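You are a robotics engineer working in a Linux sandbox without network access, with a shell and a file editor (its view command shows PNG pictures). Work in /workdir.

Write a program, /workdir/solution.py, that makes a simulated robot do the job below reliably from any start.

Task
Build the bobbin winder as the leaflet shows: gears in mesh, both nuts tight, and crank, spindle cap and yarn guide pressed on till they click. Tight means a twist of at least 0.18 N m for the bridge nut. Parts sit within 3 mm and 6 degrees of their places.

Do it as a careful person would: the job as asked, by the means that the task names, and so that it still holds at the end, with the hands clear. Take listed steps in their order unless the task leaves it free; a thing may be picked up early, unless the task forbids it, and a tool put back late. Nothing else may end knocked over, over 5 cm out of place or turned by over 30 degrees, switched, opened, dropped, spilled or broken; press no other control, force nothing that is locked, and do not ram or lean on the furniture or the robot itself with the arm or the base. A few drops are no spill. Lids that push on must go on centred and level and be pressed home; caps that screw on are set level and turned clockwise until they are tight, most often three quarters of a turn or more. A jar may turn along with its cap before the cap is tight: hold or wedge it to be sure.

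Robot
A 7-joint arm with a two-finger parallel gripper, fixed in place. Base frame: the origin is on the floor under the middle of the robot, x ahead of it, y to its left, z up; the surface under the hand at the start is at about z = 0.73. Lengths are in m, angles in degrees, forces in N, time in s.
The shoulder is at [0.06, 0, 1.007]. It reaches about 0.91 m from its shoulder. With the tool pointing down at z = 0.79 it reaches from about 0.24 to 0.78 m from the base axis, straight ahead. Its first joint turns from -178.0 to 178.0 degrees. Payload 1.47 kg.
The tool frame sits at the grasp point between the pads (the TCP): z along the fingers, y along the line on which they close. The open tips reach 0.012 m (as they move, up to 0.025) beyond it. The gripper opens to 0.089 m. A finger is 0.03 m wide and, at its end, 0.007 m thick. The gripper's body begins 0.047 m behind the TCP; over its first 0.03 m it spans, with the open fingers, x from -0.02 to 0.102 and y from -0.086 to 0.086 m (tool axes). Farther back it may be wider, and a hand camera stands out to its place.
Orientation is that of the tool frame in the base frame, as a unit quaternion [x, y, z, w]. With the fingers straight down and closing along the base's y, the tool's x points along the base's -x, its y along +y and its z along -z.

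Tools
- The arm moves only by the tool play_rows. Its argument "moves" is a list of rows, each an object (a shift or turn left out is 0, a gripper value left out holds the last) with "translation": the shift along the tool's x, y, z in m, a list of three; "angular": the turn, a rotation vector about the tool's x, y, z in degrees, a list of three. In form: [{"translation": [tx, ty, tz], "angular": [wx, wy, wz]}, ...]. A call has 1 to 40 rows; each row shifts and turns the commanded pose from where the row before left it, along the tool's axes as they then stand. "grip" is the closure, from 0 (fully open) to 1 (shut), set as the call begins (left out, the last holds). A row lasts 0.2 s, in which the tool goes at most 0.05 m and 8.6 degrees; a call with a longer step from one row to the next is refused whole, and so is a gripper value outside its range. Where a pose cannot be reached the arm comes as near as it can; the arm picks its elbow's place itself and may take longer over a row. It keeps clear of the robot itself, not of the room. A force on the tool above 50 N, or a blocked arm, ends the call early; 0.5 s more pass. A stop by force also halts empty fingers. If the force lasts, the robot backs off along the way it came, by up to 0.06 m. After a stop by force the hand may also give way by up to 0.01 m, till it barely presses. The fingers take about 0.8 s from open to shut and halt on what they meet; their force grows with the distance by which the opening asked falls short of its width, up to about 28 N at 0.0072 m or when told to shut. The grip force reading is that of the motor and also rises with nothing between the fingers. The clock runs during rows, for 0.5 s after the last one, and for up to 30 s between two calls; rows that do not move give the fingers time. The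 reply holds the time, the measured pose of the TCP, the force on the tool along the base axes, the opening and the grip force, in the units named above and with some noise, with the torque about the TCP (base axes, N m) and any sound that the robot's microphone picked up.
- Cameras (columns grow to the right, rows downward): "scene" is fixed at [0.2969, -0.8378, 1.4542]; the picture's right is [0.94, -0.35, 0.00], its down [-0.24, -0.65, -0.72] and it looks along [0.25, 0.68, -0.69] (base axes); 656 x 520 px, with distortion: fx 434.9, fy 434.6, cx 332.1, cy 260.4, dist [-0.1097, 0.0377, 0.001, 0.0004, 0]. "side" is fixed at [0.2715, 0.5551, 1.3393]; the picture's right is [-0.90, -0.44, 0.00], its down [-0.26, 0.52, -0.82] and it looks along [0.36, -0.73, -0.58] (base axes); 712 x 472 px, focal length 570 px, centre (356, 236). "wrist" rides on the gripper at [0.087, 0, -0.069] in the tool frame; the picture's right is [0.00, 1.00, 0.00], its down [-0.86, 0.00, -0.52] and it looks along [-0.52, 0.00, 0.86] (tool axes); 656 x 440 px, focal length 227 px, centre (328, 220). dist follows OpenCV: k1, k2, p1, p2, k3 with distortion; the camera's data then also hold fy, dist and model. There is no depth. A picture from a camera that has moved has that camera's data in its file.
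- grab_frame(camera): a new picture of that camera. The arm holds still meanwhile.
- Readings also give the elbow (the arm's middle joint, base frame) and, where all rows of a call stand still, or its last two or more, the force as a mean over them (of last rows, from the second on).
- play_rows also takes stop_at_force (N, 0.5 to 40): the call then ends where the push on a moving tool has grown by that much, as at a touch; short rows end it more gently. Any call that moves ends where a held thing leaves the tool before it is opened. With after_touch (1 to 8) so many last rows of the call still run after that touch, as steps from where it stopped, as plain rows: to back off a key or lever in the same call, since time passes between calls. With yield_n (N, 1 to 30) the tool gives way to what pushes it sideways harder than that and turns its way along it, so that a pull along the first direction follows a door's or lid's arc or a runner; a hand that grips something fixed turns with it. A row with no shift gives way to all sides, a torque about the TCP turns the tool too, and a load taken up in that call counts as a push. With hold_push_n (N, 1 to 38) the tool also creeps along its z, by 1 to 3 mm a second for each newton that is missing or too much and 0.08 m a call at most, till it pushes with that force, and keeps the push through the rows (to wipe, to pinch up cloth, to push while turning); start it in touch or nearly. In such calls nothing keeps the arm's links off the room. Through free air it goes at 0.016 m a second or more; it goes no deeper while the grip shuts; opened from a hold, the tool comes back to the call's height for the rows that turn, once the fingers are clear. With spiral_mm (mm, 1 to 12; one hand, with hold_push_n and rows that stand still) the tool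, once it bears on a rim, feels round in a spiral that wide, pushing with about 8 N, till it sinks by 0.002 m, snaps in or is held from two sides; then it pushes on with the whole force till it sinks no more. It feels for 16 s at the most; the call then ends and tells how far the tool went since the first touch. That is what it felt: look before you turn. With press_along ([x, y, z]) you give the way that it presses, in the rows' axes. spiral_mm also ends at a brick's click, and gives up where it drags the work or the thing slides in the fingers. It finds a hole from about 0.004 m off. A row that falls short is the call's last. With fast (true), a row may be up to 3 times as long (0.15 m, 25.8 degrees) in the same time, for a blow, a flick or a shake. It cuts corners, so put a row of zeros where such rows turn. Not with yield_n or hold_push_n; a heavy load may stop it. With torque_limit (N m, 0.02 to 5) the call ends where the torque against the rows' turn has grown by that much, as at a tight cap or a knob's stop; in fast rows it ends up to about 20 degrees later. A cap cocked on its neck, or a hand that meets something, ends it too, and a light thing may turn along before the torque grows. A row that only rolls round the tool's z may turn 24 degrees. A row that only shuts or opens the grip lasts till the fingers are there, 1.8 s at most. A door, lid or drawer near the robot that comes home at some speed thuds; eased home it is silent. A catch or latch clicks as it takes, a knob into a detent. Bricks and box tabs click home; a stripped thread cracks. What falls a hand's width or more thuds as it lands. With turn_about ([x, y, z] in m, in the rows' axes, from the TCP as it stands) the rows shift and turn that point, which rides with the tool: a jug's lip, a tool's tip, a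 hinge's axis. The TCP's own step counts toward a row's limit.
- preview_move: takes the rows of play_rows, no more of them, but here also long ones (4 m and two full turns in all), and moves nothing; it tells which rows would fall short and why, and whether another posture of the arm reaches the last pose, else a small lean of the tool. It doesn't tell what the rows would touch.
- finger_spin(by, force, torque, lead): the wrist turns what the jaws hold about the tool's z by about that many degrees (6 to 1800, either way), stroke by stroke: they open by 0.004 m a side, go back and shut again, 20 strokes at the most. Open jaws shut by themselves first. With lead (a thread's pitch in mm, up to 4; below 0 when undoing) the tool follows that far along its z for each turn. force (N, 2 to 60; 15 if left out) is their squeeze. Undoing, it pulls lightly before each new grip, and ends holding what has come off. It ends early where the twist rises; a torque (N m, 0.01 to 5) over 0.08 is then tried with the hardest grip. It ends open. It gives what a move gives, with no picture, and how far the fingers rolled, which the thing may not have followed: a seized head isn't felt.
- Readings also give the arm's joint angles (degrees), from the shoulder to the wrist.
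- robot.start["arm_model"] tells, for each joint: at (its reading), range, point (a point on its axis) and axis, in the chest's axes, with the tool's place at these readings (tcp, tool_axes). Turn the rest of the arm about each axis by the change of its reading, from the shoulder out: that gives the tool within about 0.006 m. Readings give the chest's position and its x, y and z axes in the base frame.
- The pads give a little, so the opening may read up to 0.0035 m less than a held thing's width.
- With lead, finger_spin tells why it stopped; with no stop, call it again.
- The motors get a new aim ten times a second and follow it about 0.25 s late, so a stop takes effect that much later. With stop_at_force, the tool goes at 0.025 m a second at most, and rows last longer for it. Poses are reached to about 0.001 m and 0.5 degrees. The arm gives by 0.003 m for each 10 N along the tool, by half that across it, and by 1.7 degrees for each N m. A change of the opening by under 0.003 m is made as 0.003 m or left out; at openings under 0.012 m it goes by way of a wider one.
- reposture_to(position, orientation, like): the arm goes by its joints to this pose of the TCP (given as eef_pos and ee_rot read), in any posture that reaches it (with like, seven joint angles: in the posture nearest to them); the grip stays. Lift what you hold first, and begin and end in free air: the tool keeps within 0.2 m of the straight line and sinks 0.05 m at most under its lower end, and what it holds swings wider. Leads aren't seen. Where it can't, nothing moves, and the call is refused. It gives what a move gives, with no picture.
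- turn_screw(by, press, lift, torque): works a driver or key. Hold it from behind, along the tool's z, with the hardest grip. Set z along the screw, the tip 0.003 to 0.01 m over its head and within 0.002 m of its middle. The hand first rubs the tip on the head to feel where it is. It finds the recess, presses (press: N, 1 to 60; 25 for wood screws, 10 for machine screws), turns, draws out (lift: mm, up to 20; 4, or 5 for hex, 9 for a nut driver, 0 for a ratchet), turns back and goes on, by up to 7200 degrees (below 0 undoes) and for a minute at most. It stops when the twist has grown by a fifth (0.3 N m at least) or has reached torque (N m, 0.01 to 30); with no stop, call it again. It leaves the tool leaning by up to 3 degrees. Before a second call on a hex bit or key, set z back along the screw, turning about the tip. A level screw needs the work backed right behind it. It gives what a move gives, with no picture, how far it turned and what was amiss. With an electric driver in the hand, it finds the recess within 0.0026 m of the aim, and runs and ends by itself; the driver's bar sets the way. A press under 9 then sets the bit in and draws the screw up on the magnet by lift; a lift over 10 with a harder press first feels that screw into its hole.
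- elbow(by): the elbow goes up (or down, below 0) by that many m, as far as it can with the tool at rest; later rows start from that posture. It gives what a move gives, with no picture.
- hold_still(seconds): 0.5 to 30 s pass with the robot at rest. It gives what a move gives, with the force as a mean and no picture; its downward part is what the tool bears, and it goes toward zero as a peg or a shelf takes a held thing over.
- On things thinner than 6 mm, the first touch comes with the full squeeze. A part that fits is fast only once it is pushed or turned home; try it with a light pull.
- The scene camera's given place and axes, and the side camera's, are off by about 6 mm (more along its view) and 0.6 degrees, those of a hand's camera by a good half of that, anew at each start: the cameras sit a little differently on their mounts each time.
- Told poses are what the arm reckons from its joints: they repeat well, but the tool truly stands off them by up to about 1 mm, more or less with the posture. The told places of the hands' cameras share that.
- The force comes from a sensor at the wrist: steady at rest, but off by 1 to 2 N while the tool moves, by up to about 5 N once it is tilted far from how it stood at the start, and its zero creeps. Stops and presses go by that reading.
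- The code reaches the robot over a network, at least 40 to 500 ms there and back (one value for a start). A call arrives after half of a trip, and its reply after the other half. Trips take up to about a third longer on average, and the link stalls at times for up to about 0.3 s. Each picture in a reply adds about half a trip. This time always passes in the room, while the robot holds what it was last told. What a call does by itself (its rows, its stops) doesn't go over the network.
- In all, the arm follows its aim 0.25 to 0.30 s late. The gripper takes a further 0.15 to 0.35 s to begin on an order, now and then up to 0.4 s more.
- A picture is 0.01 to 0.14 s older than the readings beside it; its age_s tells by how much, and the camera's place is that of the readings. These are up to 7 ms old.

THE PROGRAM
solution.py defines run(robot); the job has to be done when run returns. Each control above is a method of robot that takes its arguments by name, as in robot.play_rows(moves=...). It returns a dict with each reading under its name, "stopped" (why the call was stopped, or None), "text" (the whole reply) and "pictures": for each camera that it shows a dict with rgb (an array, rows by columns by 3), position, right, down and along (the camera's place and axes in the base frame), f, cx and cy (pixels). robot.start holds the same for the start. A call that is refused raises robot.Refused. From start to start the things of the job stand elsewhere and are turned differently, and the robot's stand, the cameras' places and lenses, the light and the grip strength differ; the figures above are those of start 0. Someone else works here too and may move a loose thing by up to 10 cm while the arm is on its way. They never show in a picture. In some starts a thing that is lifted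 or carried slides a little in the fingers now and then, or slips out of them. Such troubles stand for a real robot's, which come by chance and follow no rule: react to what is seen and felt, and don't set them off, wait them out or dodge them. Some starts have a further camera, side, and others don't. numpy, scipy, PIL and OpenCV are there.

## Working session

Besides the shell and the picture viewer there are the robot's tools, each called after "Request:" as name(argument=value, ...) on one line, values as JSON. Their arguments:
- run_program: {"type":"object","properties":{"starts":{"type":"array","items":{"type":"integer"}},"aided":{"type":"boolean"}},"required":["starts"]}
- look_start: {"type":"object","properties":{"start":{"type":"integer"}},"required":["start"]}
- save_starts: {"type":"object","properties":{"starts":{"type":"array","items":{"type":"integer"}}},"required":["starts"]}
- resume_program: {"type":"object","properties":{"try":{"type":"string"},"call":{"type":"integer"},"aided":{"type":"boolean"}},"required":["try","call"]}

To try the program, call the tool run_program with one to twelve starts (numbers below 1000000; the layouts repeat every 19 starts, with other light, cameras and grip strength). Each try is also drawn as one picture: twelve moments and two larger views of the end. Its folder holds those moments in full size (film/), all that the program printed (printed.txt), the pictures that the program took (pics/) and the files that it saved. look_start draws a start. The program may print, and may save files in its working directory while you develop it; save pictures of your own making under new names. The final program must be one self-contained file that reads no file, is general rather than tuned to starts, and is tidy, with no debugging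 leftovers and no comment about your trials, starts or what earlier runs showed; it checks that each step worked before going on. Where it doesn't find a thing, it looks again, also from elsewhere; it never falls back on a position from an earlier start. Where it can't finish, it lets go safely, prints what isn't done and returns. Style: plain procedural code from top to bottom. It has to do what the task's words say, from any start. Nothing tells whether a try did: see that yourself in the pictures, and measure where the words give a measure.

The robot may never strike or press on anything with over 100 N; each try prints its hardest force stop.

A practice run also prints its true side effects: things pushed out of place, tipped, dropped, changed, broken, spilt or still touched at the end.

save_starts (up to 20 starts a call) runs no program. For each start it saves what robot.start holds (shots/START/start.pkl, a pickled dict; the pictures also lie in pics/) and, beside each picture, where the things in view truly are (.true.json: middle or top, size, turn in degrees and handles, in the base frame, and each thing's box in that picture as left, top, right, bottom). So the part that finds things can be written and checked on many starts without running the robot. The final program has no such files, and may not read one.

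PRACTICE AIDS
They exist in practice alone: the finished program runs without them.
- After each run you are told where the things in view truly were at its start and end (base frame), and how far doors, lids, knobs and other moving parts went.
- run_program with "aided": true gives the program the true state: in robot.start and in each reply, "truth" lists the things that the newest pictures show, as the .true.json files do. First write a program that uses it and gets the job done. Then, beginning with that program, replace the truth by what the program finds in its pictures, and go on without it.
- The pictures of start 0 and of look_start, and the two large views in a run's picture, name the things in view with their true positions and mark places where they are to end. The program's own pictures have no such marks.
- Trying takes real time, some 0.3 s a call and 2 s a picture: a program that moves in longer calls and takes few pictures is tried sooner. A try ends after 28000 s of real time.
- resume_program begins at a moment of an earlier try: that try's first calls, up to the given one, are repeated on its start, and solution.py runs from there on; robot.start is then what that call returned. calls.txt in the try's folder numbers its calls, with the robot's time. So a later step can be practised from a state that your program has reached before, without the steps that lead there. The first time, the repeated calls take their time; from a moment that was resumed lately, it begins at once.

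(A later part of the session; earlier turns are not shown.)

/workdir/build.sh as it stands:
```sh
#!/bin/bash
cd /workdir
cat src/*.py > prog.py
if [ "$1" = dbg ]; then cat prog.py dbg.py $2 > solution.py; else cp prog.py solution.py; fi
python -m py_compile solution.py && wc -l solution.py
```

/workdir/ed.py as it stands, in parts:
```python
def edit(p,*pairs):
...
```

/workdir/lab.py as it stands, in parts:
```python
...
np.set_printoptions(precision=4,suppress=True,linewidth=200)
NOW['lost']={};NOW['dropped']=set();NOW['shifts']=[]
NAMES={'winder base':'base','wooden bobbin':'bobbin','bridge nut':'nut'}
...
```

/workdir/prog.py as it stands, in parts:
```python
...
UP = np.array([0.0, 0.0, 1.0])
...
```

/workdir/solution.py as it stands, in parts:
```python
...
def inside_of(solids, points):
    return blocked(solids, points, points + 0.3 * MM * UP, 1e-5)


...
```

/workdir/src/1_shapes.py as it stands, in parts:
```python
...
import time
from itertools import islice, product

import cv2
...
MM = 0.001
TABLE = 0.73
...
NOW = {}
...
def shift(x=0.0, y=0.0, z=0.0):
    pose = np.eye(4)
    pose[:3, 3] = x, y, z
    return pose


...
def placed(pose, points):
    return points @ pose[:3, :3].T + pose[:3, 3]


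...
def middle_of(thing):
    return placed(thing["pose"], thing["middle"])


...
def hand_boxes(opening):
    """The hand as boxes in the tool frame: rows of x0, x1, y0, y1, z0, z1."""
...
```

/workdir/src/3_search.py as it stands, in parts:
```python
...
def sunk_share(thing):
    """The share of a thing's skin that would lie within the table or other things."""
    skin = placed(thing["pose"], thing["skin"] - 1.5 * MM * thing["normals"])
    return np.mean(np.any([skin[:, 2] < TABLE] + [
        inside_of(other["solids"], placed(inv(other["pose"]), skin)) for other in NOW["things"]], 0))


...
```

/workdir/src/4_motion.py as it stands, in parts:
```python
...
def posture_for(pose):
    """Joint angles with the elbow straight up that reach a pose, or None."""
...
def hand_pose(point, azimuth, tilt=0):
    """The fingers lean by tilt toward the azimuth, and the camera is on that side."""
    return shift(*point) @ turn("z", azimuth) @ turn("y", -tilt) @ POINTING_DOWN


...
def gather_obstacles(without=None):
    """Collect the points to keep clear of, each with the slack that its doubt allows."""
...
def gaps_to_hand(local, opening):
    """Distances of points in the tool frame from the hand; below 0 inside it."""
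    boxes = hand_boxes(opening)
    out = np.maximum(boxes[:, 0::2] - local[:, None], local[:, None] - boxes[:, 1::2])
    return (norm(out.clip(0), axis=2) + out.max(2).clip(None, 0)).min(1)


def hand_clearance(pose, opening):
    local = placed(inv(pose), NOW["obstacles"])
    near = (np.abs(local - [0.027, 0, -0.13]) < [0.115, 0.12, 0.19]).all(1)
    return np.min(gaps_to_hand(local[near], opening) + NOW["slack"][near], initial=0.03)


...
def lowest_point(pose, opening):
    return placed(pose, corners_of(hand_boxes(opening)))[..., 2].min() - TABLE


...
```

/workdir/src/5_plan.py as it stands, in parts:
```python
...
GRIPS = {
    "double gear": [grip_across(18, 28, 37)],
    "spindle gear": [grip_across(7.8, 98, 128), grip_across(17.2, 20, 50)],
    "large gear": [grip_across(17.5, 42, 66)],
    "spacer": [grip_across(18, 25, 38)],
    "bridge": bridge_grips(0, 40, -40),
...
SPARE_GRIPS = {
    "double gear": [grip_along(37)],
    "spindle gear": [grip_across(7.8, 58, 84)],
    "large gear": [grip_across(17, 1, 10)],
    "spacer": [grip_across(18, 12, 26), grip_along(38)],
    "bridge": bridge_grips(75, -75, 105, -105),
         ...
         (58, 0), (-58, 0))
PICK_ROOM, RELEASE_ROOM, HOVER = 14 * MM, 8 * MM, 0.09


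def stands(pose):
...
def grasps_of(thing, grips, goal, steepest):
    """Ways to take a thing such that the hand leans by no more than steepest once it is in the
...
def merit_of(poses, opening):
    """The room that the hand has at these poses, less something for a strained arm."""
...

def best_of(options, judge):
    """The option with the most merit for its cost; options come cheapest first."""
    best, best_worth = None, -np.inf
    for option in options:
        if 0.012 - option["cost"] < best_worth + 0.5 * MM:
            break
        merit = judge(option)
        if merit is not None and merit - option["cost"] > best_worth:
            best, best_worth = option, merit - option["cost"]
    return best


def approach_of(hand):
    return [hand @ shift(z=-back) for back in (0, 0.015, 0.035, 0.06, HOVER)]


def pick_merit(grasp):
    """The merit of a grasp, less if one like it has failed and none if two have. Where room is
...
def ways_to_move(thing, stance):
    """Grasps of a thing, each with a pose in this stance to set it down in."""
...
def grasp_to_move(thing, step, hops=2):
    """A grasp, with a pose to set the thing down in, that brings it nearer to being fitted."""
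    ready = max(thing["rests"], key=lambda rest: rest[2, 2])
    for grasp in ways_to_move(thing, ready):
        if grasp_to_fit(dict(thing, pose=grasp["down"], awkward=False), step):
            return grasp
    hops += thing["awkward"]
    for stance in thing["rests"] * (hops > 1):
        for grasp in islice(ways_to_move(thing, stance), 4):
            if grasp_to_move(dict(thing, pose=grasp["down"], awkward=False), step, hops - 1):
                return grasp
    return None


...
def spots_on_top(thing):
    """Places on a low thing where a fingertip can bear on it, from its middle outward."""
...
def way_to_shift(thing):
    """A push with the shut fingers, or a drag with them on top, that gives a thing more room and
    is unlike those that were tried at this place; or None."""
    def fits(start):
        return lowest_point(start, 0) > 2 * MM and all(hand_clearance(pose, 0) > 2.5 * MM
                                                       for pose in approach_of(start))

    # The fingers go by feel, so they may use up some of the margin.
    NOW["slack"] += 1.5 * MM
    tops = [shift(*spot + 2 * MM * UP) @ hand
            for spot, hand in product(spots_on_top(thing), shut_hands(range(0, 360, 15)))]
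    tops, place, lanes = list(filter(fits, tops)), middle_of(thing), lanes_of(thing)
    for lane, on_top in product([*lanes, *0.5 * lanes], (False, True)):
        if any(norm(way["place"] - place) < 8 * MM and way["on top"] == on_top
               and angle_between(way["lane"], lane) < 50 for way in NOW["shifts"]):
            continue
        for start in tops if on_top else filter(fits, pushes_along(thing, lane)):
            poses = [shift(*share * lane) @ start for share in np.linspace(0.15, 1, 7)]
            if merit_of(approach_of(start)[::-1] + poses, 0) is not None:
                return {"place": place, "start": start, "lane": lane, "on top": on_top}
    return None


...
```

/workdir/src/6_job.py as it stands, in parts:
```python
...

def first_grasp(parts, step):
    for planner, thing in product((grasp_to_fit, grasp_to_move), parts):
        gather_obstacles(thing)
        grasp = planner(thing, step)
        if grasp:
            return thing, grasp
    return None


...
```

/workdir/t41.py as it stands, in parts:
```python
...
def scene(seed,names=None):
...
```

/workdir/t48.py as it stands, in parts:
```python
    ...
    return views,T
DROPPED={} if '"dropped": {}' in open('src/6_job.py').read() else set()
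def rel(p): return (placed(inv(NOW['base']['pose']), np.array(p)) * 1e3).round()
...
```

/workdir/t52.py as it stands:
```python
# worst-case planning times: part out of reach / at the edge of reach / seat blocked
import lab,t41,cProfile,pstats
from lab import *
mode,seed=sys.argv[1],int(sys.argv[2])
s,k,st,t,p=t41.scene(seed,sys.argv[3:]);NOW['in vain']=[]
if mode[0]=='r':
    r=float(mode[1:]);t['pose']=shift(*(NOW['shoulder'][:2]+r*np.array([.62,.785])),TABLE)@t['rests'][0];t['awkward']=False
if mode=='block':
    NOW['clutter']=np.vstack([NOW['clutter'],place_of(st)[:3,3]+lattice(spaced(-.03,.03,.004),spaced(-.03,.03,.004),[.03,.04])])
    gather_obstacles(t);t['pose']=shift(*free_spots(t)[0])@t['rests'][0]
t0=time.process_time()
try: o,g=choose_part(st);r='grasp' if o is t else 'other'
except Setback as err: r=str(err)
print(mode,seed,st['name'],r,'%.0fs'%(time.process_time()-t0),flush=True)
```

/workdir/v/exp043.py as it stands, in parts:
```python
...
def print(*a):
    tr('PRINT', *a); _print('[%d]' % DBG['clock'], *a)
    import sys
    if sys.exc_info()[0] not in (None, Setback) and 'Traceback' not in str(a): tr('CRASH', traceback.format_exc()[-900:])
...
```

```bash
cd /workdir && python - <<'E'
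from ed import edit
edit('src/1_shapes.py', 'from itertools import islice, product\n', 'from itertools import islice, product, takewhile\n')
edit('src/5_plan.py', '''def best_of(options, judge):
''', '''def in_time(options):
    """Go through options for as long as the time for planning lasts."""
    return takewhile(lambda _: time.process_time() < NOW["planning since"] + PLANNING_TIME, options)


def best_of(options, judge):
''', '''PICK_ROOM, RELEASE_ROOM, HOVER = 14 * MM, 8 * MM, 0.09
''', '''PICK_ROOM, RELEASE_ROOM, HOVER = 14 * MM, 8 * MM, 0.09
PLANNING_TIME = 75  # s
''', '''    for grasp in ways_to_move(thing, ready):
''', '''    for grasp in in_time(ways_to_move(thing, ready)):
''', '''    for stance in thing["rests"] * (hops > 1):
        for grasp in islice(ways_to_move(thing, stance), 4):
''', '''    for stance in in_time(thing["rests"] * (hops > 1)):
        for grasp in in_time(islice(ways_to_move(thing, stance), 4)):
''', '''        return lowest_point(start, 0) > 2 * MM and all(hand_clearance(pose, 0) > 2.5 * MM
                                                       for pose in approach_of(start))
''', '''        return lowest_point(start, 0) > 2 * MM and merit_of(approach_of(start), 0) is not None
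''', '''    for lane, on_top in product([*lanes, *0.5 * lanes], (False, True)):
''', '''    NOW["planning since"] = time.process_time()
    for lane, on_top in in_time(product([*lanes, *0.5 * lanes], (False, True))):
''')
edit('src/6_job.py', '''def first_grasp(parts, step):
''', '''def first_grasp(parts, step):
    NOW["planning since"] = time.process_time()
''')
E
sed -i "s/^NOW\['lost'\]={};/NOW['in vain']=[];NOW['planning since']=1e9;NOW['lost']={};/" lab.py
export OMP_NUM_THREADS=1 OPENBLAS_NUM_THREADS=1; ( (for m in r1.0 r0.86 r0.8; do timeout 200 python t52.py $m 1 nut || echo "$m timeout"; done > /tmp/a0.txt 2>&1) & (timeout 300 python t52.py block 1 "tension weight"; timeout 200 python t52.py r0.76 2 "yarn guide") > /tmp/a1.txt 2>&1; wait); cat /tmp/a0.txt /tmp/a1.txt
```

```text
Still running in the background as job /tmp/bash_jobs.1000/33cb1aaddf9b (pid 6915).
```

```bash
cd /workdir && cat /tmp/bash_jobs.1000/33cb1aaddf9b/stdout /tmp/bash_jobs.1000/33cb1aaddf9b/stderr; ps aux --sort=-%cpu | head -5 | cut -c1-150
```

```text
r1.0 timeout
r0.86 timeout
r0.8 1 nut drag way -105 az 165 lean 40 rub 0.00 184s
block 1 tension weight push way 90 az 90 lean 0 rub 0.00 171s
r0.76 2 yarn guide drag way -149 az 90 lean 39 rub 0.00 40s
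USER       PID %CPU %MEM    VSZ   RSS TTY      STAT START   TIME COMMAND
root         1  0.4  0.3  65948 13764 ?        S<Ll Jan01   3:27 /process_api --firecracker-init --addr 0.0.0.0:2024 --max-ws-buffer-size 32768 --bloc
root      6661  0.3  0.0      0     0 ?        I    06:10   0:05 [kdamond.0]
root        15  0.0  0.0      0     0 ?        I    Jan01   0:10 [rcu_preempt]
```

```bash
cd /workdir && cat > t53.py <<'E'
import lab,t41,cProfile,pstats
from lab import *
s,k,st,t,p=t41.scene(1,['nut'])
r=float(sys.argv[1]);t['pose']=shift(*(NOW['shoulder'][:2]+r*np.array([.62,.785])),TABLE)@t['rests'][0];t['awkward']=False
gather_obstacles(t);t0=time.process_time()
G=grasps_of(t,GRIPS['nut']+SPARE_GRIPS['nut'],t['rests'][0],56);print(len(G),time.process_time()-t0)
h=G[0]['twin']@G[0]['tool']
for f in (lambda:posture_for(h),lambda:hand_clearance(h,.04),lambda:pick_merit(G[0])):
    t0=time.process_time()
    for _ in range(20): f()
    print((time.process_time()-t0)/20)
t['awkward']=True;t0=time.process_time();G=grasps_of(t,GRIPS['nut']+SPARE_GRIPS['nut'],t['rests'][0],56);print(len(G),time.process_time()-t0)
print(len(spots_on_top(t)),len(NOW['obstacles']))
E
export OMP_NUM_THREADS=1 OPENBLAS_NUM_THREADS=1; python t53.py 1.0; sed -n 22,60p src/1_shapes.py
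```

```text
432 0.03387570299999998
0.0048949949
0.0075196029
0.0938843791
1392 0.10516222999999991
7 56905


# ---------------------------------------------------------------- geometry

def shift(x=0.0, y=0.0, z=0.0):
    pose = np.eye(4)
    pose[:3, 3] = x, y, z
    return pose


def spin(vector):
    """The turn by a rotation vector given in radians."""
    pose = np.eye(4)
    pose[:3, :3] = cv2.Rodrigues(np.array(vector, float))[0]
    return pose


def turn(axis, angle):
    return spin(np.eye(3)["xyz".index(axis)] * np.radians(angle))


def placed(pose, points):
    return points @ pose[:3, :3].T + pose[:3, 3]


def turned_about(point, rotation):
    return shift(*point) @ rotation @ shift(*-np.asarray(point))


def rotation_vector(pose):
    return Rotation.from_matrix(pose[:3, :3]).as_rotvec()


def heading(vector):
    return np.degrees(np.arctan2(vector[1], vector[0]))


def angle_between(a, b):
    return np.degrees(np.arccos(np.clip(a @ b / norm(a) / norm(b), -1, 1)))
```

```bash
cd /workdir && python - <<'E'
from ed import edit
edit('src/4_motion.py', '''    local = placed(inv(pose), NOW["obstacles"])
    near = (np.abs(local - [0.027, 0, -0.13]) < [0.115, 0.12, 0.19]).all(1)
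    return np.min(gaps_to_hand(local[near], opening) + NOW["slack"][near], initial=0.03)
''', '''    back = inv(pose)
    x, y, z = local = back[:3, :3] @ NOW["obstacles"].T + back[:3, 3:]
    near = (np.abs(x - 0.027) < 0.115) & (np.abs(y) < 0.12) & (np.abs(z + 0.13) < 0.19)
    return np.min(gaps_to_hand(local[:, near].T, opening) + NOW["slack"][near], initial=0.03)
''')
E
cat > t54.py <<'E'
import lab,t41
from lab import *
s,k,st,t,p=t41.scene(1,['nut']);gather_obstacles(t)
def old(pose,opening):
    local = placed(inv(pose), NOW["obstacles"])
    near = (np.abs(local - [0.027, 0, -0.13]) < [0.115, 0.12, 0.19]).all(1)
    return np.min(gaps_to_hand(local[near], opening) + NOW["slack"][near], initial=0.03)
rng=np.random.default_rng(0);P=[hand_pose(middle_of(t)+rng.uniform(-.08,.08,3)+.08*UP,rng.uniform(0,360),rng.uniform(-50,50)) for _ in range(200)]
for f in (old,hand_clearance):
    t0=time.process_time();r=[f(p,.04) for p in P];print((time.process_time()-t0)/200,np.sum(r))
def g2(local, opening):
    boxes = hand_boxes(opening)
    out = [np.maximum(boxes[:, 2*k, None] - local[:, k], local[:, k] - boxes[:, 2*k+1, None]) for k in range(3)]
    return (np.sqrt(sum(o.clip(0)**2 for o in out)) + np.maximum(np.maximum(out[0],out[1]),out[2]).clip(None, 0)).min(0)
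def g3(local, opening):
    boxes, local = hand_boxes(opening).T[:, :, None], local.T[:, None].copy()
    out = np.maximum(boxes[0::2] - local, local - boxes[1::2], order="C")
    return (norm(out.clip(0), axis=0) + out.max(0).clip(None, 0)).min(0)
for g in (g2,g3):
    lab.gaps_to_hand=g
    t0=time.process_time();r=[hand_clearance(p,.04) for p in P];print((time.process_time()-t0)/200,np.sum(r))
E
export OMP_NUM_THREADS=1 OPENBLAS_NUM_THREADS=1; python t54.py; python t53.py 1.0
```

```text
0.00328085986 3.220777888075104
0.0019089459349999993 3.220777888075104
0.000484629835 3.220777888075104
0.0005945932300000001 3.220777888075104
432 0.03237384300000001
0.004791852349999998
0.006094231300000003
0.07751771479999998
1392 0.10344974900000015
7 56905
```

```bash
cd /workdir && python - <<'E'
from ed import edit
edit('src/4_motion.py', '''    boxes = hand_boxes(opening)
    out = np.maximum(boxes[:, 0::2] - local[:, None], local[:, None] - boxes[:, 1::2])
    return (norm(out.clip(0), axis=2) + out.max(2).clip(None, 0)).min(1)
''', '''    boxes, local = hand_boxes(opening).T[:, :, None], local.T[:, None].copy()
    out = np.maximum(boxes[0::2] - local, local - boxes[1::2], order="C")
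    return (norm(out.clip(0), axis=0) + out.max(0).clip(None, 0)).min(0)
''')
E
export OMP_NUM_THREADS=1 OPENBLAS_NUM_THREADS=1; python t53.py 1.0; ( (for m in r1.0 r0.86; do timeout 270 python t52.py $m 1 nut || echo "$m timeout"; done > /tmp/a0.txt 2>&1) & (timeout 250 python t52.py block 1 "tension weight"; timeout 100 python t52.py r0.76 2 "yarn guide"; timeout 150 python t52.py r0.8 1 nut) > /tmp/a1.txt 2>&1; wait); cat /tmp/a0.txt /tmp/a1.txt
```

```text
432 0.02790157999999998
0.004880553400000001
0.0018506181999999982
0.03827831375
1392 0.08874402399999992
7 56905
r1.0 1 nut NONE 150s
r0.86 1 nut NONE 88s
block 1 tension weight push way 90 az 90 lean 0 rub 0.00 159s
r0.76 2 yarn guide drag way -149 az 90 lean 39 rub 0.00 10s
r0.8 1 nut drag way -105 az 165 lean 40 rub 0.00 70s
```

```bash
cd /workdir && export OMP_NUM_THREADS=1 OPENBLAS_NUM_THREADS=1; cat t26.py; (timeout 280 python t41.py 0 40 > /tmp/a0.txt 2>&1 & timeout 280 python t41.py 40 80 > /tmp/a1.txt 2>&1; wait); cat /tmp/a0.txt /tmp/a1.txt | awk '{print $5}' | sort | uniq -c; cat /tmp/a0.txt /tmp/a1.txt | awk '{t=$NF; sub("s","",t); if (t+0>=10 || $5=="NONE") print}'; ./build.sh; python lint.py | grep -v shadows
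```

```text
# planning regression on recorded first surveys (with clutter): python t26.py k n [layouts]
from t15 import *
import lab
def hd(h): return '%d/%d' % (heading(h[:, 0]), round(angle_between(h[:3, 2], -UP) * np.sign(h[2, 0] + 1e-9)))
best={}
for d in sorted(glob.glob('runs/02[4-9]_*')+glob.glob('runs/03*')):
    if os.path.exists(d+'/log.pkl') and 'CHOOSE_PART' in open(d+'/trace.txt').read() and not d.startswith('runs/029'): best[int(d.split('start')[1])%19]=d
def stock(): raise Setback('stock')
def pc(t,w): raise Setback('push')
lab.take_stock=stock;lab.push_clear=pc
for s in ([int(x) for x in sys.argv[3:]] or range(19))[int(sys.argv[1])::int(sys.argv[2])]:
    if s not in best: print(s,'none');continue
    R=Run(best[s]);V=[R.view(e['n']) for e in R.V[:13]];R.view(R.V[13]['n']);NOW['table']=R.L['table'];map_clutter(V);NOW['in doubt']=False;out=[];t0=time.time()
    for t in NOW['things']: t['fitted']=t['name'] in('base','leaflet')
    for step in STEPS:
        try:
            for hop in range(5):
                t,g=choose_part(step)
                if 'down' not in g: break
                out.append('%s%s:%d@%s>%s'%(t['name'][:5],'!'*t['awkward'],g['width']*1e3,hd(g['twin']@g['tool']),hd(g['down']@g['tool'])));t['pose']=g['down'];t['awkward']=False
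            if step['name'] in('yarn guide',): out.append('%s@%s'%(t['name'][:4],hd(g['twin']@g['tool'])))
            gather_obstacles(t);w=way_in(step,g['tool'],g['width']);c=min(hand_clearance(shift(z=r)@w['hand'],g['width']+RELEASE_ROOM) for r in (0,.01,.02,.04))
            if c<.0045: out.append('[%s %.1f]'%(t['name'],c*1e3))
            t.update(pose=place_of(step),fitted=True)
        except Setback as e: out.append('!!%s %s'%(step['name'],e))
    print(s,*out,'%.0fs'%(time.time()-t0),flush=True)
     19 drag
     60 grasp
      1 push
5 L1 12 tension_disc drag way 7 az 105 lean 0 rub 0.00 [ 37. -83.] up 0 yaw -37 20s
9 L17 13 yarn_guide drag way -1 az 0 lean 39 rub 0.00 [ 28. -56.] up 89 yaw -106 10s
27 L6 11 spindle_cap grasp [-38. -54.] up 0 yaw -24 12s
37 L10 11 spindle_cap drag way 179 az -105 lean 39 rub 0.00 [-31. -67.] up 180 yaw 74 12s
38 L11 9 drive_collar push way 10 az 10 lean 19 rub 0.00 [-16. -67.] up 90 yaw -79 14s
40 L18 12 tension_disc drag way 5 az 75 lean 19 rub 0.00 [  30. -100.] up 0 yaw 50 14s
47 L8 12 tension_disc drag way -5 az 90 lean 0 rub 0.00 [ 40. -94.] up 0 yaw -140 19s
51 L16 14 tension_weight drag way -166 az 90 lean 39 rub 0.00 [-25. -85.] up 180 yaw 103 13s
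55 L4 13 yarn_guide drag way 7 az 90 lean 19 rub 0.00 [ 37. -86.] up 89 yaw 82 13s
56 L15 11 spindle_cap grasp [ 41. -45.] up 0 yaw 72 12s
75 L1 6 nut drag way 86 az 90 lean 0 rub 0.00 [ 25. 131.] up 0 yaw -18 11s
77 L8 12 tension_disc drag way -172 az 0 lean 39 rub 0.00 [-34. -49.] up 0 yaw 127 20s
2119 solution.py
unused top ['run']
snap_to_edges unused {'mark'}
long [769]
```

```bash
cd /workdir && sed -n 765,770p solution.py && python - <<'E'
from ed import edit
edit('src/3_search.py', '''    return np.mean(np.any([skin[:, 2] < TABLE] + [
        inside_of(other["solids"], placed(inv(other["pose"]), skin)) for other in NOW["things"]], 0))
''', '''    sunk = skin[:, 2] < TABLE
    for other in NOW["things"]:
        sunk |= inside_of(other["solids"], placed(inv(other["pose"]), skin))
    return sunk.mean()
''')
E
./build.sh; python lint.py | grep -v shadows; ./build.sh dbg exp_plate.py
```

```text
def sunk_share(thing):
    """The share of a thing's skin that would lie within the table or other things."""
    skin = placed(thing["pose"], thing["skin"] - 1.5 * MM * thing["normals"])
    return np.mean(np.any([skin[:, 2] < TABLE] + [
        inside_of(other["solids"], placed(inv(other["pose"]), skin)) for other in NOW["things"]], 0))

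2121 solution.py
unused top ['run']
snap_to_edges unused {'mark'}
long []
2241 solution.py
```

Request:
run_program(starts=[117,119,126,114,120,160], aided=true)

```text
start 117: the program ran to its end; ended at 1980 s after 1117 calls; force stops 0; side effects: bw bobbin on the floor; picture: runs/045_start117/film.png
truly, at the start (base frame, m): spindle gear middle [0.419, 0.386, 0.8], turned -87.0 degrees; double gear middle [0.398, 0.084, 0.748], turned -57.0 degrees; large gear middle [0.454, 0.272, 0.768], turned -50.0 degrees; spacer middle [0.696, 0.346, 0.749], turned -131.0 degrees; spacer middle [0.72, 0.076, 0.749], turned 114.0 degrees; bridge middle [0.657, 0.044, 0.735], turned -86.0 degrees; drive collar middle [0.702, -0.115, 0.736], turned -67.0 degrees; wooden bobbin middle [0.637, -0.295, 0.763], turned 4.0 degrees; tension disc middle [0.745, -0.27, 0.734], turned 41.0 degrees; tension weight middle [0.502, -0.287, 0.739], turned 125.0 degrees; bridge nut middle [0.437, -0.221, 0.736], turned -150.0 degrees; bridge nut middle [0.522, -0.23, 0.736], turned -154.0 degrees; crank middle [0.381, -0.049, 0.741], turned -110.0 degrees; spindle cap middle [0.612, -0.238, 0.739], turned 135.0 degrees; yarn guide middle [0.863, -0.305, 0.738], turned -106.0 degrees; winder base middle [0.563, 0.01, 0.766], turned -90.0 degrees
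truly, at the end (base frame, m): spindle gear middle [0.562, -0.03, 0.81], turned -111.0 degrees; double gear middle [0.563, 0.022, 0.758], turned -84.0 degrees; large gear middle [0.563, 0.082, 0.778], turned -62.0 degrees; spacer middle [0.562, -0.072, 0.759], turned -100.0 degrees; spacer middle [0.563, 0.145, 0.759], turned -155.0 degrees; bridge middle [0.562, 0.036, 0.783], turned -90.0 degrees; drive collar middle [0.562, -0.03, 0.798], turned -53.0 degrees; wooden bobbin middle [0.488, -1.047, 0.02], turned -160.0 degrees; tension disc middle [0.745, -0.27, 0.734], turned 41.0 degrees; tension weight middle [0.502, -0.287, 0.739], turned 125.0 degrees; bridge nut middle [0.563, -0.072, 0.8], turned -99.0 degrees; bridge nut middle [0.563, 0.145, 0.8], turned -72.0 degrees; crank middle [0.563, 0.062, 0.826], turned -89.0 degrees; spindle cap middle [0.612, -0.238, 0.739], turned 135.0 degrees; yarn guide middle [0.863, -0.305, 0.738], turned -106.0 degrees; winder base middle [0.563, 0.01, 0.766], turned -90.0 degrees
[100] Beginning again: something is no longer where it was.
[480] Beginning again: the nut slipped out of the fingers.
[618] Beginning again: the nut slipped out of the fingers.
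[1070] Beginning again: the drive collar slipped out of the fingers.
[1282] Beginning again: the bobbin slipped out of the fingers.
[1409] Beginning again: the bobbin isn't in sight.
[1479] Beginning again: the bobbin isn't in sight.
[1548] Beginning again: the bobbin isn't in sight.
[1622] Beginning again: the bobbin isn't in sight.
[1693] Beginning again: the bobbin isn't in sight.
[1762] Beginning again: the bobbin isn't in sight.
[1829] Beginning again: the bobbin isn't in sight.
[1897] Beginning again: the bobbin isn't in sight.
[1962] Beginning again: the bobbin isn't in sight.
[1980] Not done: bobbin, spindle cap, tension disc, yarn guide, tension weight.

start 119: the program ran to its end; ended at 1150 s after 681 calls; force stops 0; side effects: none; picture: runs/045_start119/film.png
truly, at the start (base frame, m): spindle gear middle [0.468, 0.402, 0.8], turned -175.0 degrees; double gear middle [0.689, 0.347, 0.748], turned -155.0 degrees; large gear middle [0.427, 0.156, 0.768], turned -108.0 degrees; spacer middle [0.719, 0.191, 0.749], turned -50.0 degrees; spacer middle [0.713, 0.474, 0.749], turned -90.0 degrees; bridge middle [0.683, 0.038, 0.735], turned 87.0 degrees; drive collar middle [0.461, 0.035, 0.736], turned 7.0 degrees; wooden bobbin middle [0.632, -0.162, 0.763], turned -7.0 degrees; tension disc middle [0.518, -0.094, 0.734], turned -63.0 degrees; tension weight middle [0.47, -0.159, 0.739], turned -156.0 degrees; bridge nut middle [0.531, -0.246, 0.736], turned -28.0 degrees; bridge nut middle [0.7, -0.209, 0.736], turned 25.0 degrees; crank middle [0.733, -0.286, 0.741], turned -145.0 degrees; spindle cap middle [0.42, -0.117, 0.739], turned -35.0 degrees; yarn guide middle [0.387, -0.06, 0.738], turned -95.0 degrees; winder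 base middle [0.563, 0.11, 0.766], turned -90.0 degrees
truly, at the end (base frame, m): spindle gear middle [0.563, 0.07, 0.81], turned 147.0 degrees; double gear middle [0.563, 0.122, 0.758], turned -113.0 degrees; large gear middle [0.563, 0.182, 0.778], turned -111.0 degrees; spacer middle [0.563, 0.246, 0.759], turned 24.0 degrees; spacer middle [0.562, 0.028, 0.759], turned -76.0 degrees; bridge middle [0.564, 0.137, 0.783], turned -90.0 degrees; drive collar middle [0.564, 0.07, 0.798], turned 33.0 degrees; wooden bobbin middle [0.564, 0.07, 0.837], turned 23.0 degrees; tension disc middle [0.535, -0.02, 0.774], turned -48.0 degrees; tension weight middle [0.535, -0.02, 0.788], turned -141.0 degrees; bridge nut middle [0.563, 0.028, 0.8], turned 78.0 degrees; bridge nut middle [0.563, 0.245, 0.8], turned 39.0 degrees; crank middle [0.563, 0.162, 0.826], turned -92.0 degrees; spindle cap middle [0.563, 0.07, 0.88], turned -20.0 degrees; yarn guide middle [0.591, -0.02, 0.775], turned 39.0 degrees; winder base middle [0.563, 0.11, 0.766], turned -90.0 degrees
truly, parts that move: light switch rocker turns from -7 (shut) to 7 (open) degrees: 7 at the start, 7 to 7 on the way, 7 at the end
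[599] Beginning again: the drive collar slipped out of the fingers.
[864] Beginning again: the yarn guide slipped out of the fingers.
[1089] Beginning again: the yarn guide needed a second look.
[1149] The bobbin winder is built.

start 126: the program ran to its end; ended at 2839 s after 1698 calls; force stops 0; side effects: none; picture: runs/045_start126/film.png
truly, at the start (base frame, m): spindle gear middle [0.639, 0.303, 0.8], turned 89.0 degrees; double gear middle [0.711, 0.135, 0.748], turned 149.0 degrees; large gear middle [0.756, 0.317, 0.768], turned 123.0 degrees; spacer middle [0.606, 0.387, 0.749], turned 125.0 degrees; spacer middle [0.476, 0.285, 0.749], turned 59.0 degrees; bridge middle [0.743, -0.146, 0.735], turned -75.0 degrees; drive collar middle [0.593, -0.321, 0.736], turned -5.0 degrees; wooden bobbin middle [0.818, -0.356, 0.763], turned 121.0 degrees; tension disc middle [0.537, -0.343, 0.734], turned -143.0 degrees; tension weight middle [0.439, -0.354, 0.739], turned 113.0 degrees; bridge nut middle [0.528, -0.255, 0.736], turned 84.0 degrees; bridge nut middle [0.5, -0.154, 0.736], turned 85.0 degrees; crank middle [0.559, -0.53, 0.741], turned -86.0 degrees; spindle cap middle [0.589, -0.417, 0.739], turned 157.0 degrees; yarn guide middle [0.682, -0.351, 0.738], turned -133.0 degrees; winder base middle [0.613, -0.09, 0.766], turned -90.0 degrees
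truly, at the end (base frame, m): spindle gear middle [0.612, -0.13, 0.81], turned 36.0 degrees; double gear middle [0.613, -0.078, 0.758], turned 122.0 degrees; large gear middle [0.613, -0.018, 0.778], turned 70.0 degrees; spacer middle [0.612, -0.172, 0.759], turned 155.0 degrees; spacer middle [0.613, 0.045, 0.759], turned 119.0 degrees; bridge middle [0.613, -0.063, 0.783], turned -90.0 degrees; drive collar middle [0.612, -0.131, 0.798], turned 43.0 degrees; wooden bobbin middle [0.612, -0.131, 0.837], turned 160.0 degrees; tension disc middle [0.584, -0.22, 0.774], turned 137.0 degrees; tension weight middle [0.584, -0.22, 0.788], turned -63.0 degrees; bridge nut middle [0.612, -0.172, 0.8], turned 29.0 degrees; bridge nut middle [0.613, 0.045, 0.8], turned 99.0 degrees; crank middle [0.613, -0.038, 0.826], turned -90.0 degrees; spindle cap middle [0.612, -0.13, 0.88], turned -78.0 degrees; yarn guide middle [0.64, -0.22, 0.775], turned -162.0 degrees; winder base middle [0.612, -0.09, 0.766], turned -90.0 degrees
[396] Beginning again: the nut slipped out of the fingers.
[517] Beginning again: the nut had to be shifted clear.
[664] One view is left out: the arm refused a move (it found no way there; nothing moved).
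[816] Beginning again: the drive collar slipped out of the fingers.
[1029] Beginning again: the spindle cap slipped out of the fingers.
[1135] Beginning again: the spindle cap had to be shifted clear.
[1248] Beginning again: the spindle cap had to be shifted clear.
[1360] Beginning again: the spindle cap had to be shifted clear.
[1470] Beginning again: the spindle cap had to be shifted clear.
[1740] Beginning again: the yarn guide slipped out of the fingers.
[1855] Beginning again: the yarn guide had to be shifted clear.
[1972] Beginning again: the yarn guide had to be shifted clear.
[2096] Beginning again: the yarn guide had to be shifted clear.
[2208] Beginning again: the yarn guide had to be shifted clear.
[2323] Beginning again: the yarn guide had to be shifted clear.
[2441] Beginning again: the yarn guide had to be shifted clear.
[2592] One view is left out: the arm refused a move (it found no way there; nothing moved).
[2654] Beginning again: the yarn guide needed a second look.
[2704] Beginning again: the tension weight slipped out of the fingers.
[2839] The bobbin winder is built.

start 114: the program ran to its end; ended at 1320 s after 761 calls; force stops 0; side effects: none; picture: runs/045_start114/film.png
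truly, at the start (base frame, m): spindle gear middle [0.881, 0.115, 0.8], turned -85.0 degrees; double gear middle [0.657, 0.035, 0.748], turned 17.0 degrees; large gear middle [0.547, 0.18, 0.77], turned -1.0 degrees; spacer middle [0.743, -0.128, 0.749], turned 8.0 degrees; spacer middle [0.452, -0.125, 0.749], turned -8.0 degrees; bridge middle [0.677, -0.188, 0.735], turned 85.0 degrees; drive collar middle [0.614, -0.414, 0.736], turned -91.0 degrees; wooden bobbin middle [0.548, -0.513, 0.763], turned 70.0 degrees; tension disc middle [0.43, -0.558, 0.734], turned 52.0 degrees; tension weight middle [0.496, -0.396, 0.739], turned 40.0 degrees; bridge nut middle [0.424, -0.194, 0.736], turned 1.0 degrees; bridge nut middle [0.368, -0.32, 0.736], turned -118.0 degrees; crank middle [0.382, -0.426, 0.741], turned 22.0 degrees; spindle cap middle [0.56, -0.459, 0.739], turned -166.0 degrees; yarn guide middle [0.639, -0.496, 0.738], turned 14.0 degrees; winder base middle [0.563, -0.19, 0.766], turned -90.0 degrees
truly, at the end (base frame, m): spindle gear middle [0.562, -0.23, 0.81], turned -74.0 degrees; double gear middle [0.562, -0.178, 0.758], turned -1.0 degrees; large gear middle [0.562, -0.118, 0.778], turned -30.0 degrees; spacer middle [0.562, -0.272, 0.759], turned 129.0 degrees; spacer middle [0.562, -0.055, 0.759], turned -83.0 degrees; bridge middle [0.562, -0.164, 0.783], turned -90.0 degrees; drive collar middle [0.614, -0.414, 0.736], turned -91.0 degrees; wooden bobbin middle [0.548, -0.513, 0.763], turned 70.0 degrees; tension disc middle [0.43, -0.558, 0.734], turned 52.0 degrees; tension weight middle [0.496, -0.396, 0.739], turned 40.0 degrees; bridge nut middle [0.562, -0.055, 0.8], turned 73.0 degrees; bridge nut middle [0.557, -0.313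, 0.746], turned 118.0 degrees; crank middle [0.382, -0.426, 0.741], turned 22.0 degrees; spindle cap middle [0.56, -0.459, 0.739], turned -166.0 degrees; yarn guide middle [0.639, -0.496, 0.738], turned 14.0 degrees; winder base middle [0.562, -0.19, 0.766], turned -90.0 degrees
[389] Beginning again: the nut slipped out of the fingers.
[513] Beginning again: the nut slipped out of the fingers.
[631] Beginning again: the nut had to be shifted clear.
[755] Beginning again: the nut had to be shifted clear.
[876] Beginning again: the nut had to be shifted clear.
[956] Beginning again: something is no longer where it was.
[1058] Beginning again: the nut had to be shifted clear.
[1113] Beginning again: the nut can't be reached.
[1217] Beginning again: the nut stands a little elsewhere.
[1227] Beginning again: something is no longer where it was.
[1311] Beginning again: the fingers didn't get hold of the nut.
[1320] Not done: nut, crank, drive collar, bobbin, spindle cap, tension disc, yarn guide, tension weight.

start 120: the program ran to its end; ended at 2129 s after 1389 calls; force stops 0; side effects: none; picture: runs/045_start120/film.png
truly, at the start (base frame, m): spindle gear middle [0.473, 0.347, 0.8], turned -23.0 degrees; double gear middle [0.707, 0.549, 0.748], turned -97.0 degrees; large gear middle [0.424, 0.154, 0.768], turned -79.0 degrees; spacer middle [0.563, 0.455, 0.749], turned -145.0 degrees; spacer middle [0.632, 0.401, 0.749], turned -156.0 degrees; bridge middle [0.69, 0.091, 0.735], turned -72.0 degrees; drive collar middle [0.629, -0.343, 0.736], turned -95.0 degrees; wooden bobbin middle [0.561, -0.135, 0.763], turned 37.0 degrees; tension disc middle [0.549, -0.276, 0.734], turned -83.0 degrees; tension weight middle [0.625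, -0.141, 0.739], turned -59.0 degrees; bridge nut middle [0.699, -0.357, 0.736], turned 75.0 degrees; bridge nut middle [0.394, -0.167, 0.736], turned -174.0 degrees; crank middle [0.466, -0.136, 0.741], turned 89.0 degrees; spindle cap middle [0.662, -0.28, 0.739], turned -135.0 degrees; yarn guide middle [0.742, -0.117, 0.738], turned -19.0 degrees
truly, at the end (base frame, m): spindle gear middle [0.563, 0.069, 0.81], turned -140.0 degrees; double gear middle [0.563, 0.122, 0.758], turned -108.0 degrees; large gear middle [0.563, 0.182, 0.778], turned -92.0 degrees; spacer middle [0.563, 0.029, 0.759], turned -130.0 degrees; spacer middle [0.563, 0.245, 0.759], turned -97.0 degrees; bridge middle [0.563, 0.136, 0.783], turned -90.0 degrees; drive collar middle [0.563, 0.069, 0.798], turned -61.0 degrees; wooden bobbin middle [0.563, 0.069, 0.837], turned 16.0 degrees; tension disc middle [0.549, -0.276, 0.734], turned -83.0 degrees; tension weight middle [0.625, -0.141, 0.739], turned -59.0 degrees; bridge nut middle [0.563, 0.028, 0.794], turned 122.0 degrees; bridge nut middle [0.563, 0.245, 0.794], turned -36.0 degrees; crank middle [0.561, 0.162, 0.826], turned -94.0 degrees; spindle cap middle [0.662, -0.068, 0.741], turned 59.0 degrees; yarn guide middle [0.742, -0.117, 0.738], turned -19.0 degrees; winder base middle [0.563, 0.11, 0.766], turned -90.0 degrees
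truly, parts that move: light switch rocker turns from -7 (shut) to 7 (open) degrees: 7 at the start, 7 to 7 on the way, 7 at the end
[121] Beginning again: the double gear slipped out of the fingers.
[420] Beginning again: the nut slipped out of the fingers.
[645] Beginning again: the nut slipped out of the fingers.
[911] Beginning again: the crank slipped out of the fingers.
[1039] Beginning again: the drive collar slipped out of the fingers.
[1286] Beginning again: the spindle cap slipped out of the fingers.
[1388] Beginning again: the spindle cap had to be shifted clear.
[1492] Beginning again: the spindle cap had to be shifted clear.
[1592] Beginning again: the spindle cap had to be shifted clear.
[1671] Beginning again: the spindle cap rests otherwise than it seemed.
[1721] Beginning again: the spindle cap had to be shifted clear.
[1786] Beginning again: the spindle cap rests otherwise than it seemed.
[2019] Beginning again: the spindle cap hasn't clicked.
[2061] Beginning again: the spindle cap isn't at its place.
[2122] Beginning again: the spindle cap rests otherwise than it seemed.
[2129] Not done: spindle cap, tension disc, yarn guide, tension weight.

start 160: the program ran to its end; ended at 2937 s after 1936 calls; force stops 1, the hardest at 52 N; side effects: none; picture: runs/045_start160/film.png
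truly, at the start (base frame, m): spindle gear middle [0.474, 0.406, 0.8], turned 82.0 degrees; double gear middle [0.362, 0.128, 0.748], turned -32.0 degrees; large gear middle [0.593, 0.293, 0.768], turned -85.0 degrees; spacer middle [0.701, 0.271, 0.749], turned -157.0 degrees; spacer middle [0.676, 0.432, 0.749], turned -76.0 degrees; bridge middle [0.7, 0.045, 0.735], turned -98.0 degrees; drive collar middle [0.463, -0.359, 0.736], turned 3.0 degrees; wooden bobbin middle [0.405, 0.01, 0.763], turned 5.0 degrees; tension disc middle [0.751, -0.342, 0.734], turned -97.0 degrees; tension weight middle [0.382, -0.439, 0.739], turned 13.0 degrees; bridge nut middle [0.713, -0.242, 0.736], turned 107.0 degrees; bridge nut middle [0.337, -0.381, 0.736], turned -68.0 degrees; crank middle [0.683, -0.442, 0.741], turned 34.0 degrees; spindle cap middle [0.615, -0.464, 0.739], turned -49.0 degrees; yarn guide middle [0.591, -0.315, 0.738], turned -101.0 degrees
truly, at the end (base frame, m): spindle gear middle [0.563, -0.03, 0.81], turned 24.0 degrees; double gear middle [0.563, 0.022, 0.758], turned -51.0 degrees; large gear middle [0.563, 0.082, 0.778], turned -113.0 degrees; spacer middle [0.563, 0.146, 0.759], turned -96.0 degrees; bridge middle [0.563, 0.037, 0.783], turned -90.0 degrees; drive collar middle [0.563, -0.03, 0.798], turned -50.0 degrees; wooden bobbin middle [0.563, -0.031, 0.837], turned -129.0 degrees; tension disc middle [0.534, -0.12, 0.774], turned 111.0 degrees; tension weight middle [0.583, -0.064, 0.749], turned -10.0 degrees; bridge nut middle [0.563, 0.145, 0.8], turned -148.0 degrees; bridge nut middle [0.563, -0.072, 0.8], turned -136.0 degrees; crank middle [0.562, 0.063, 0.826], turned -94.0 degrees; spindle cap middle [0.563, -0.03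, 0.88], turned 119.0 degrees; yarn guide middle [0.591, -0.12, 0.775], turned 48.0 degrees; locking pin middle [0.496, 0.557, 0.758], turned -90.0 degrees; forked post middle [0.493, 0.62, 0.775], turned -83.0 degrees
truly, parts that move: light switch rocker turns from -7 (shut) to 7 (open) degrees: 7 at the start, 7 to 7 on the way, 7 at the end
[375] Beginning again: the nut slipped out of the fingers.
[507] One view is left out: the arm refused a move (it found no way there; nothing moved).
[684] Beginning again: the drive collar slipped out of the fingers.
[834] Beginning again: the bobbin slipped out of the fingers.
[1046] Beginning again: the spindle cap slipped out of the fingers.
[1145] Beginning again: the spindle cap had to be shifted clear.
[1207] Beginning again: the spindle cap rests otherwise than it seemed.
[1279] Beginning again: the spindle cap stands a little elsewhere.
[1290] Beginning again: the spindle cap rests otherwise than it seemed.
[1333] Beginning again: the spindle cap rests otherwise than it seemed.
[1412] Beginning again: the spindle cap isn't at its place.
[1476] Beginning again: the spindle cap rests otherwise than it seemed.
[1490] Beginning again: the spindle cap rests otherwise than it seemed.
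[1634] Beginning again: the tension disc slipped out of the fingers.
[1743] Beginning again: the tension disc had to be shifted clear.
[1857] Beginning again: the tension disc had to be shifted clear.
[1965] Beginning again: the tension disc had to be shifted clear.
[2142] Beginning again: the yarn guide slipped out of the fingers.
[2347] Beginning again: the yarn guide needed a second look.
[2399] Beginning again: the tension weight slipped out of the fingers.
[2463] Beginning again: something is no longer where it was.
[2547] Beginning again: the tension weight isn't where it seemed.
[2618] Beginning again: the tension weight had to be shifted clear.
[2681] Beginning again: something is no longer where it was.
[2771] Beginning again: the tension weight had to be shifted clear.
[2825] Beginning again: the tension weight can't be reached.
[2901] Beginning again: the tension weight stands a little elsewhere.
[2913] Beginning again: the tension weight stands a little elsewhere.
[2928] Beginning again: the fingers met something beside the tension weight.
[2937] Not done: tension weight.
```

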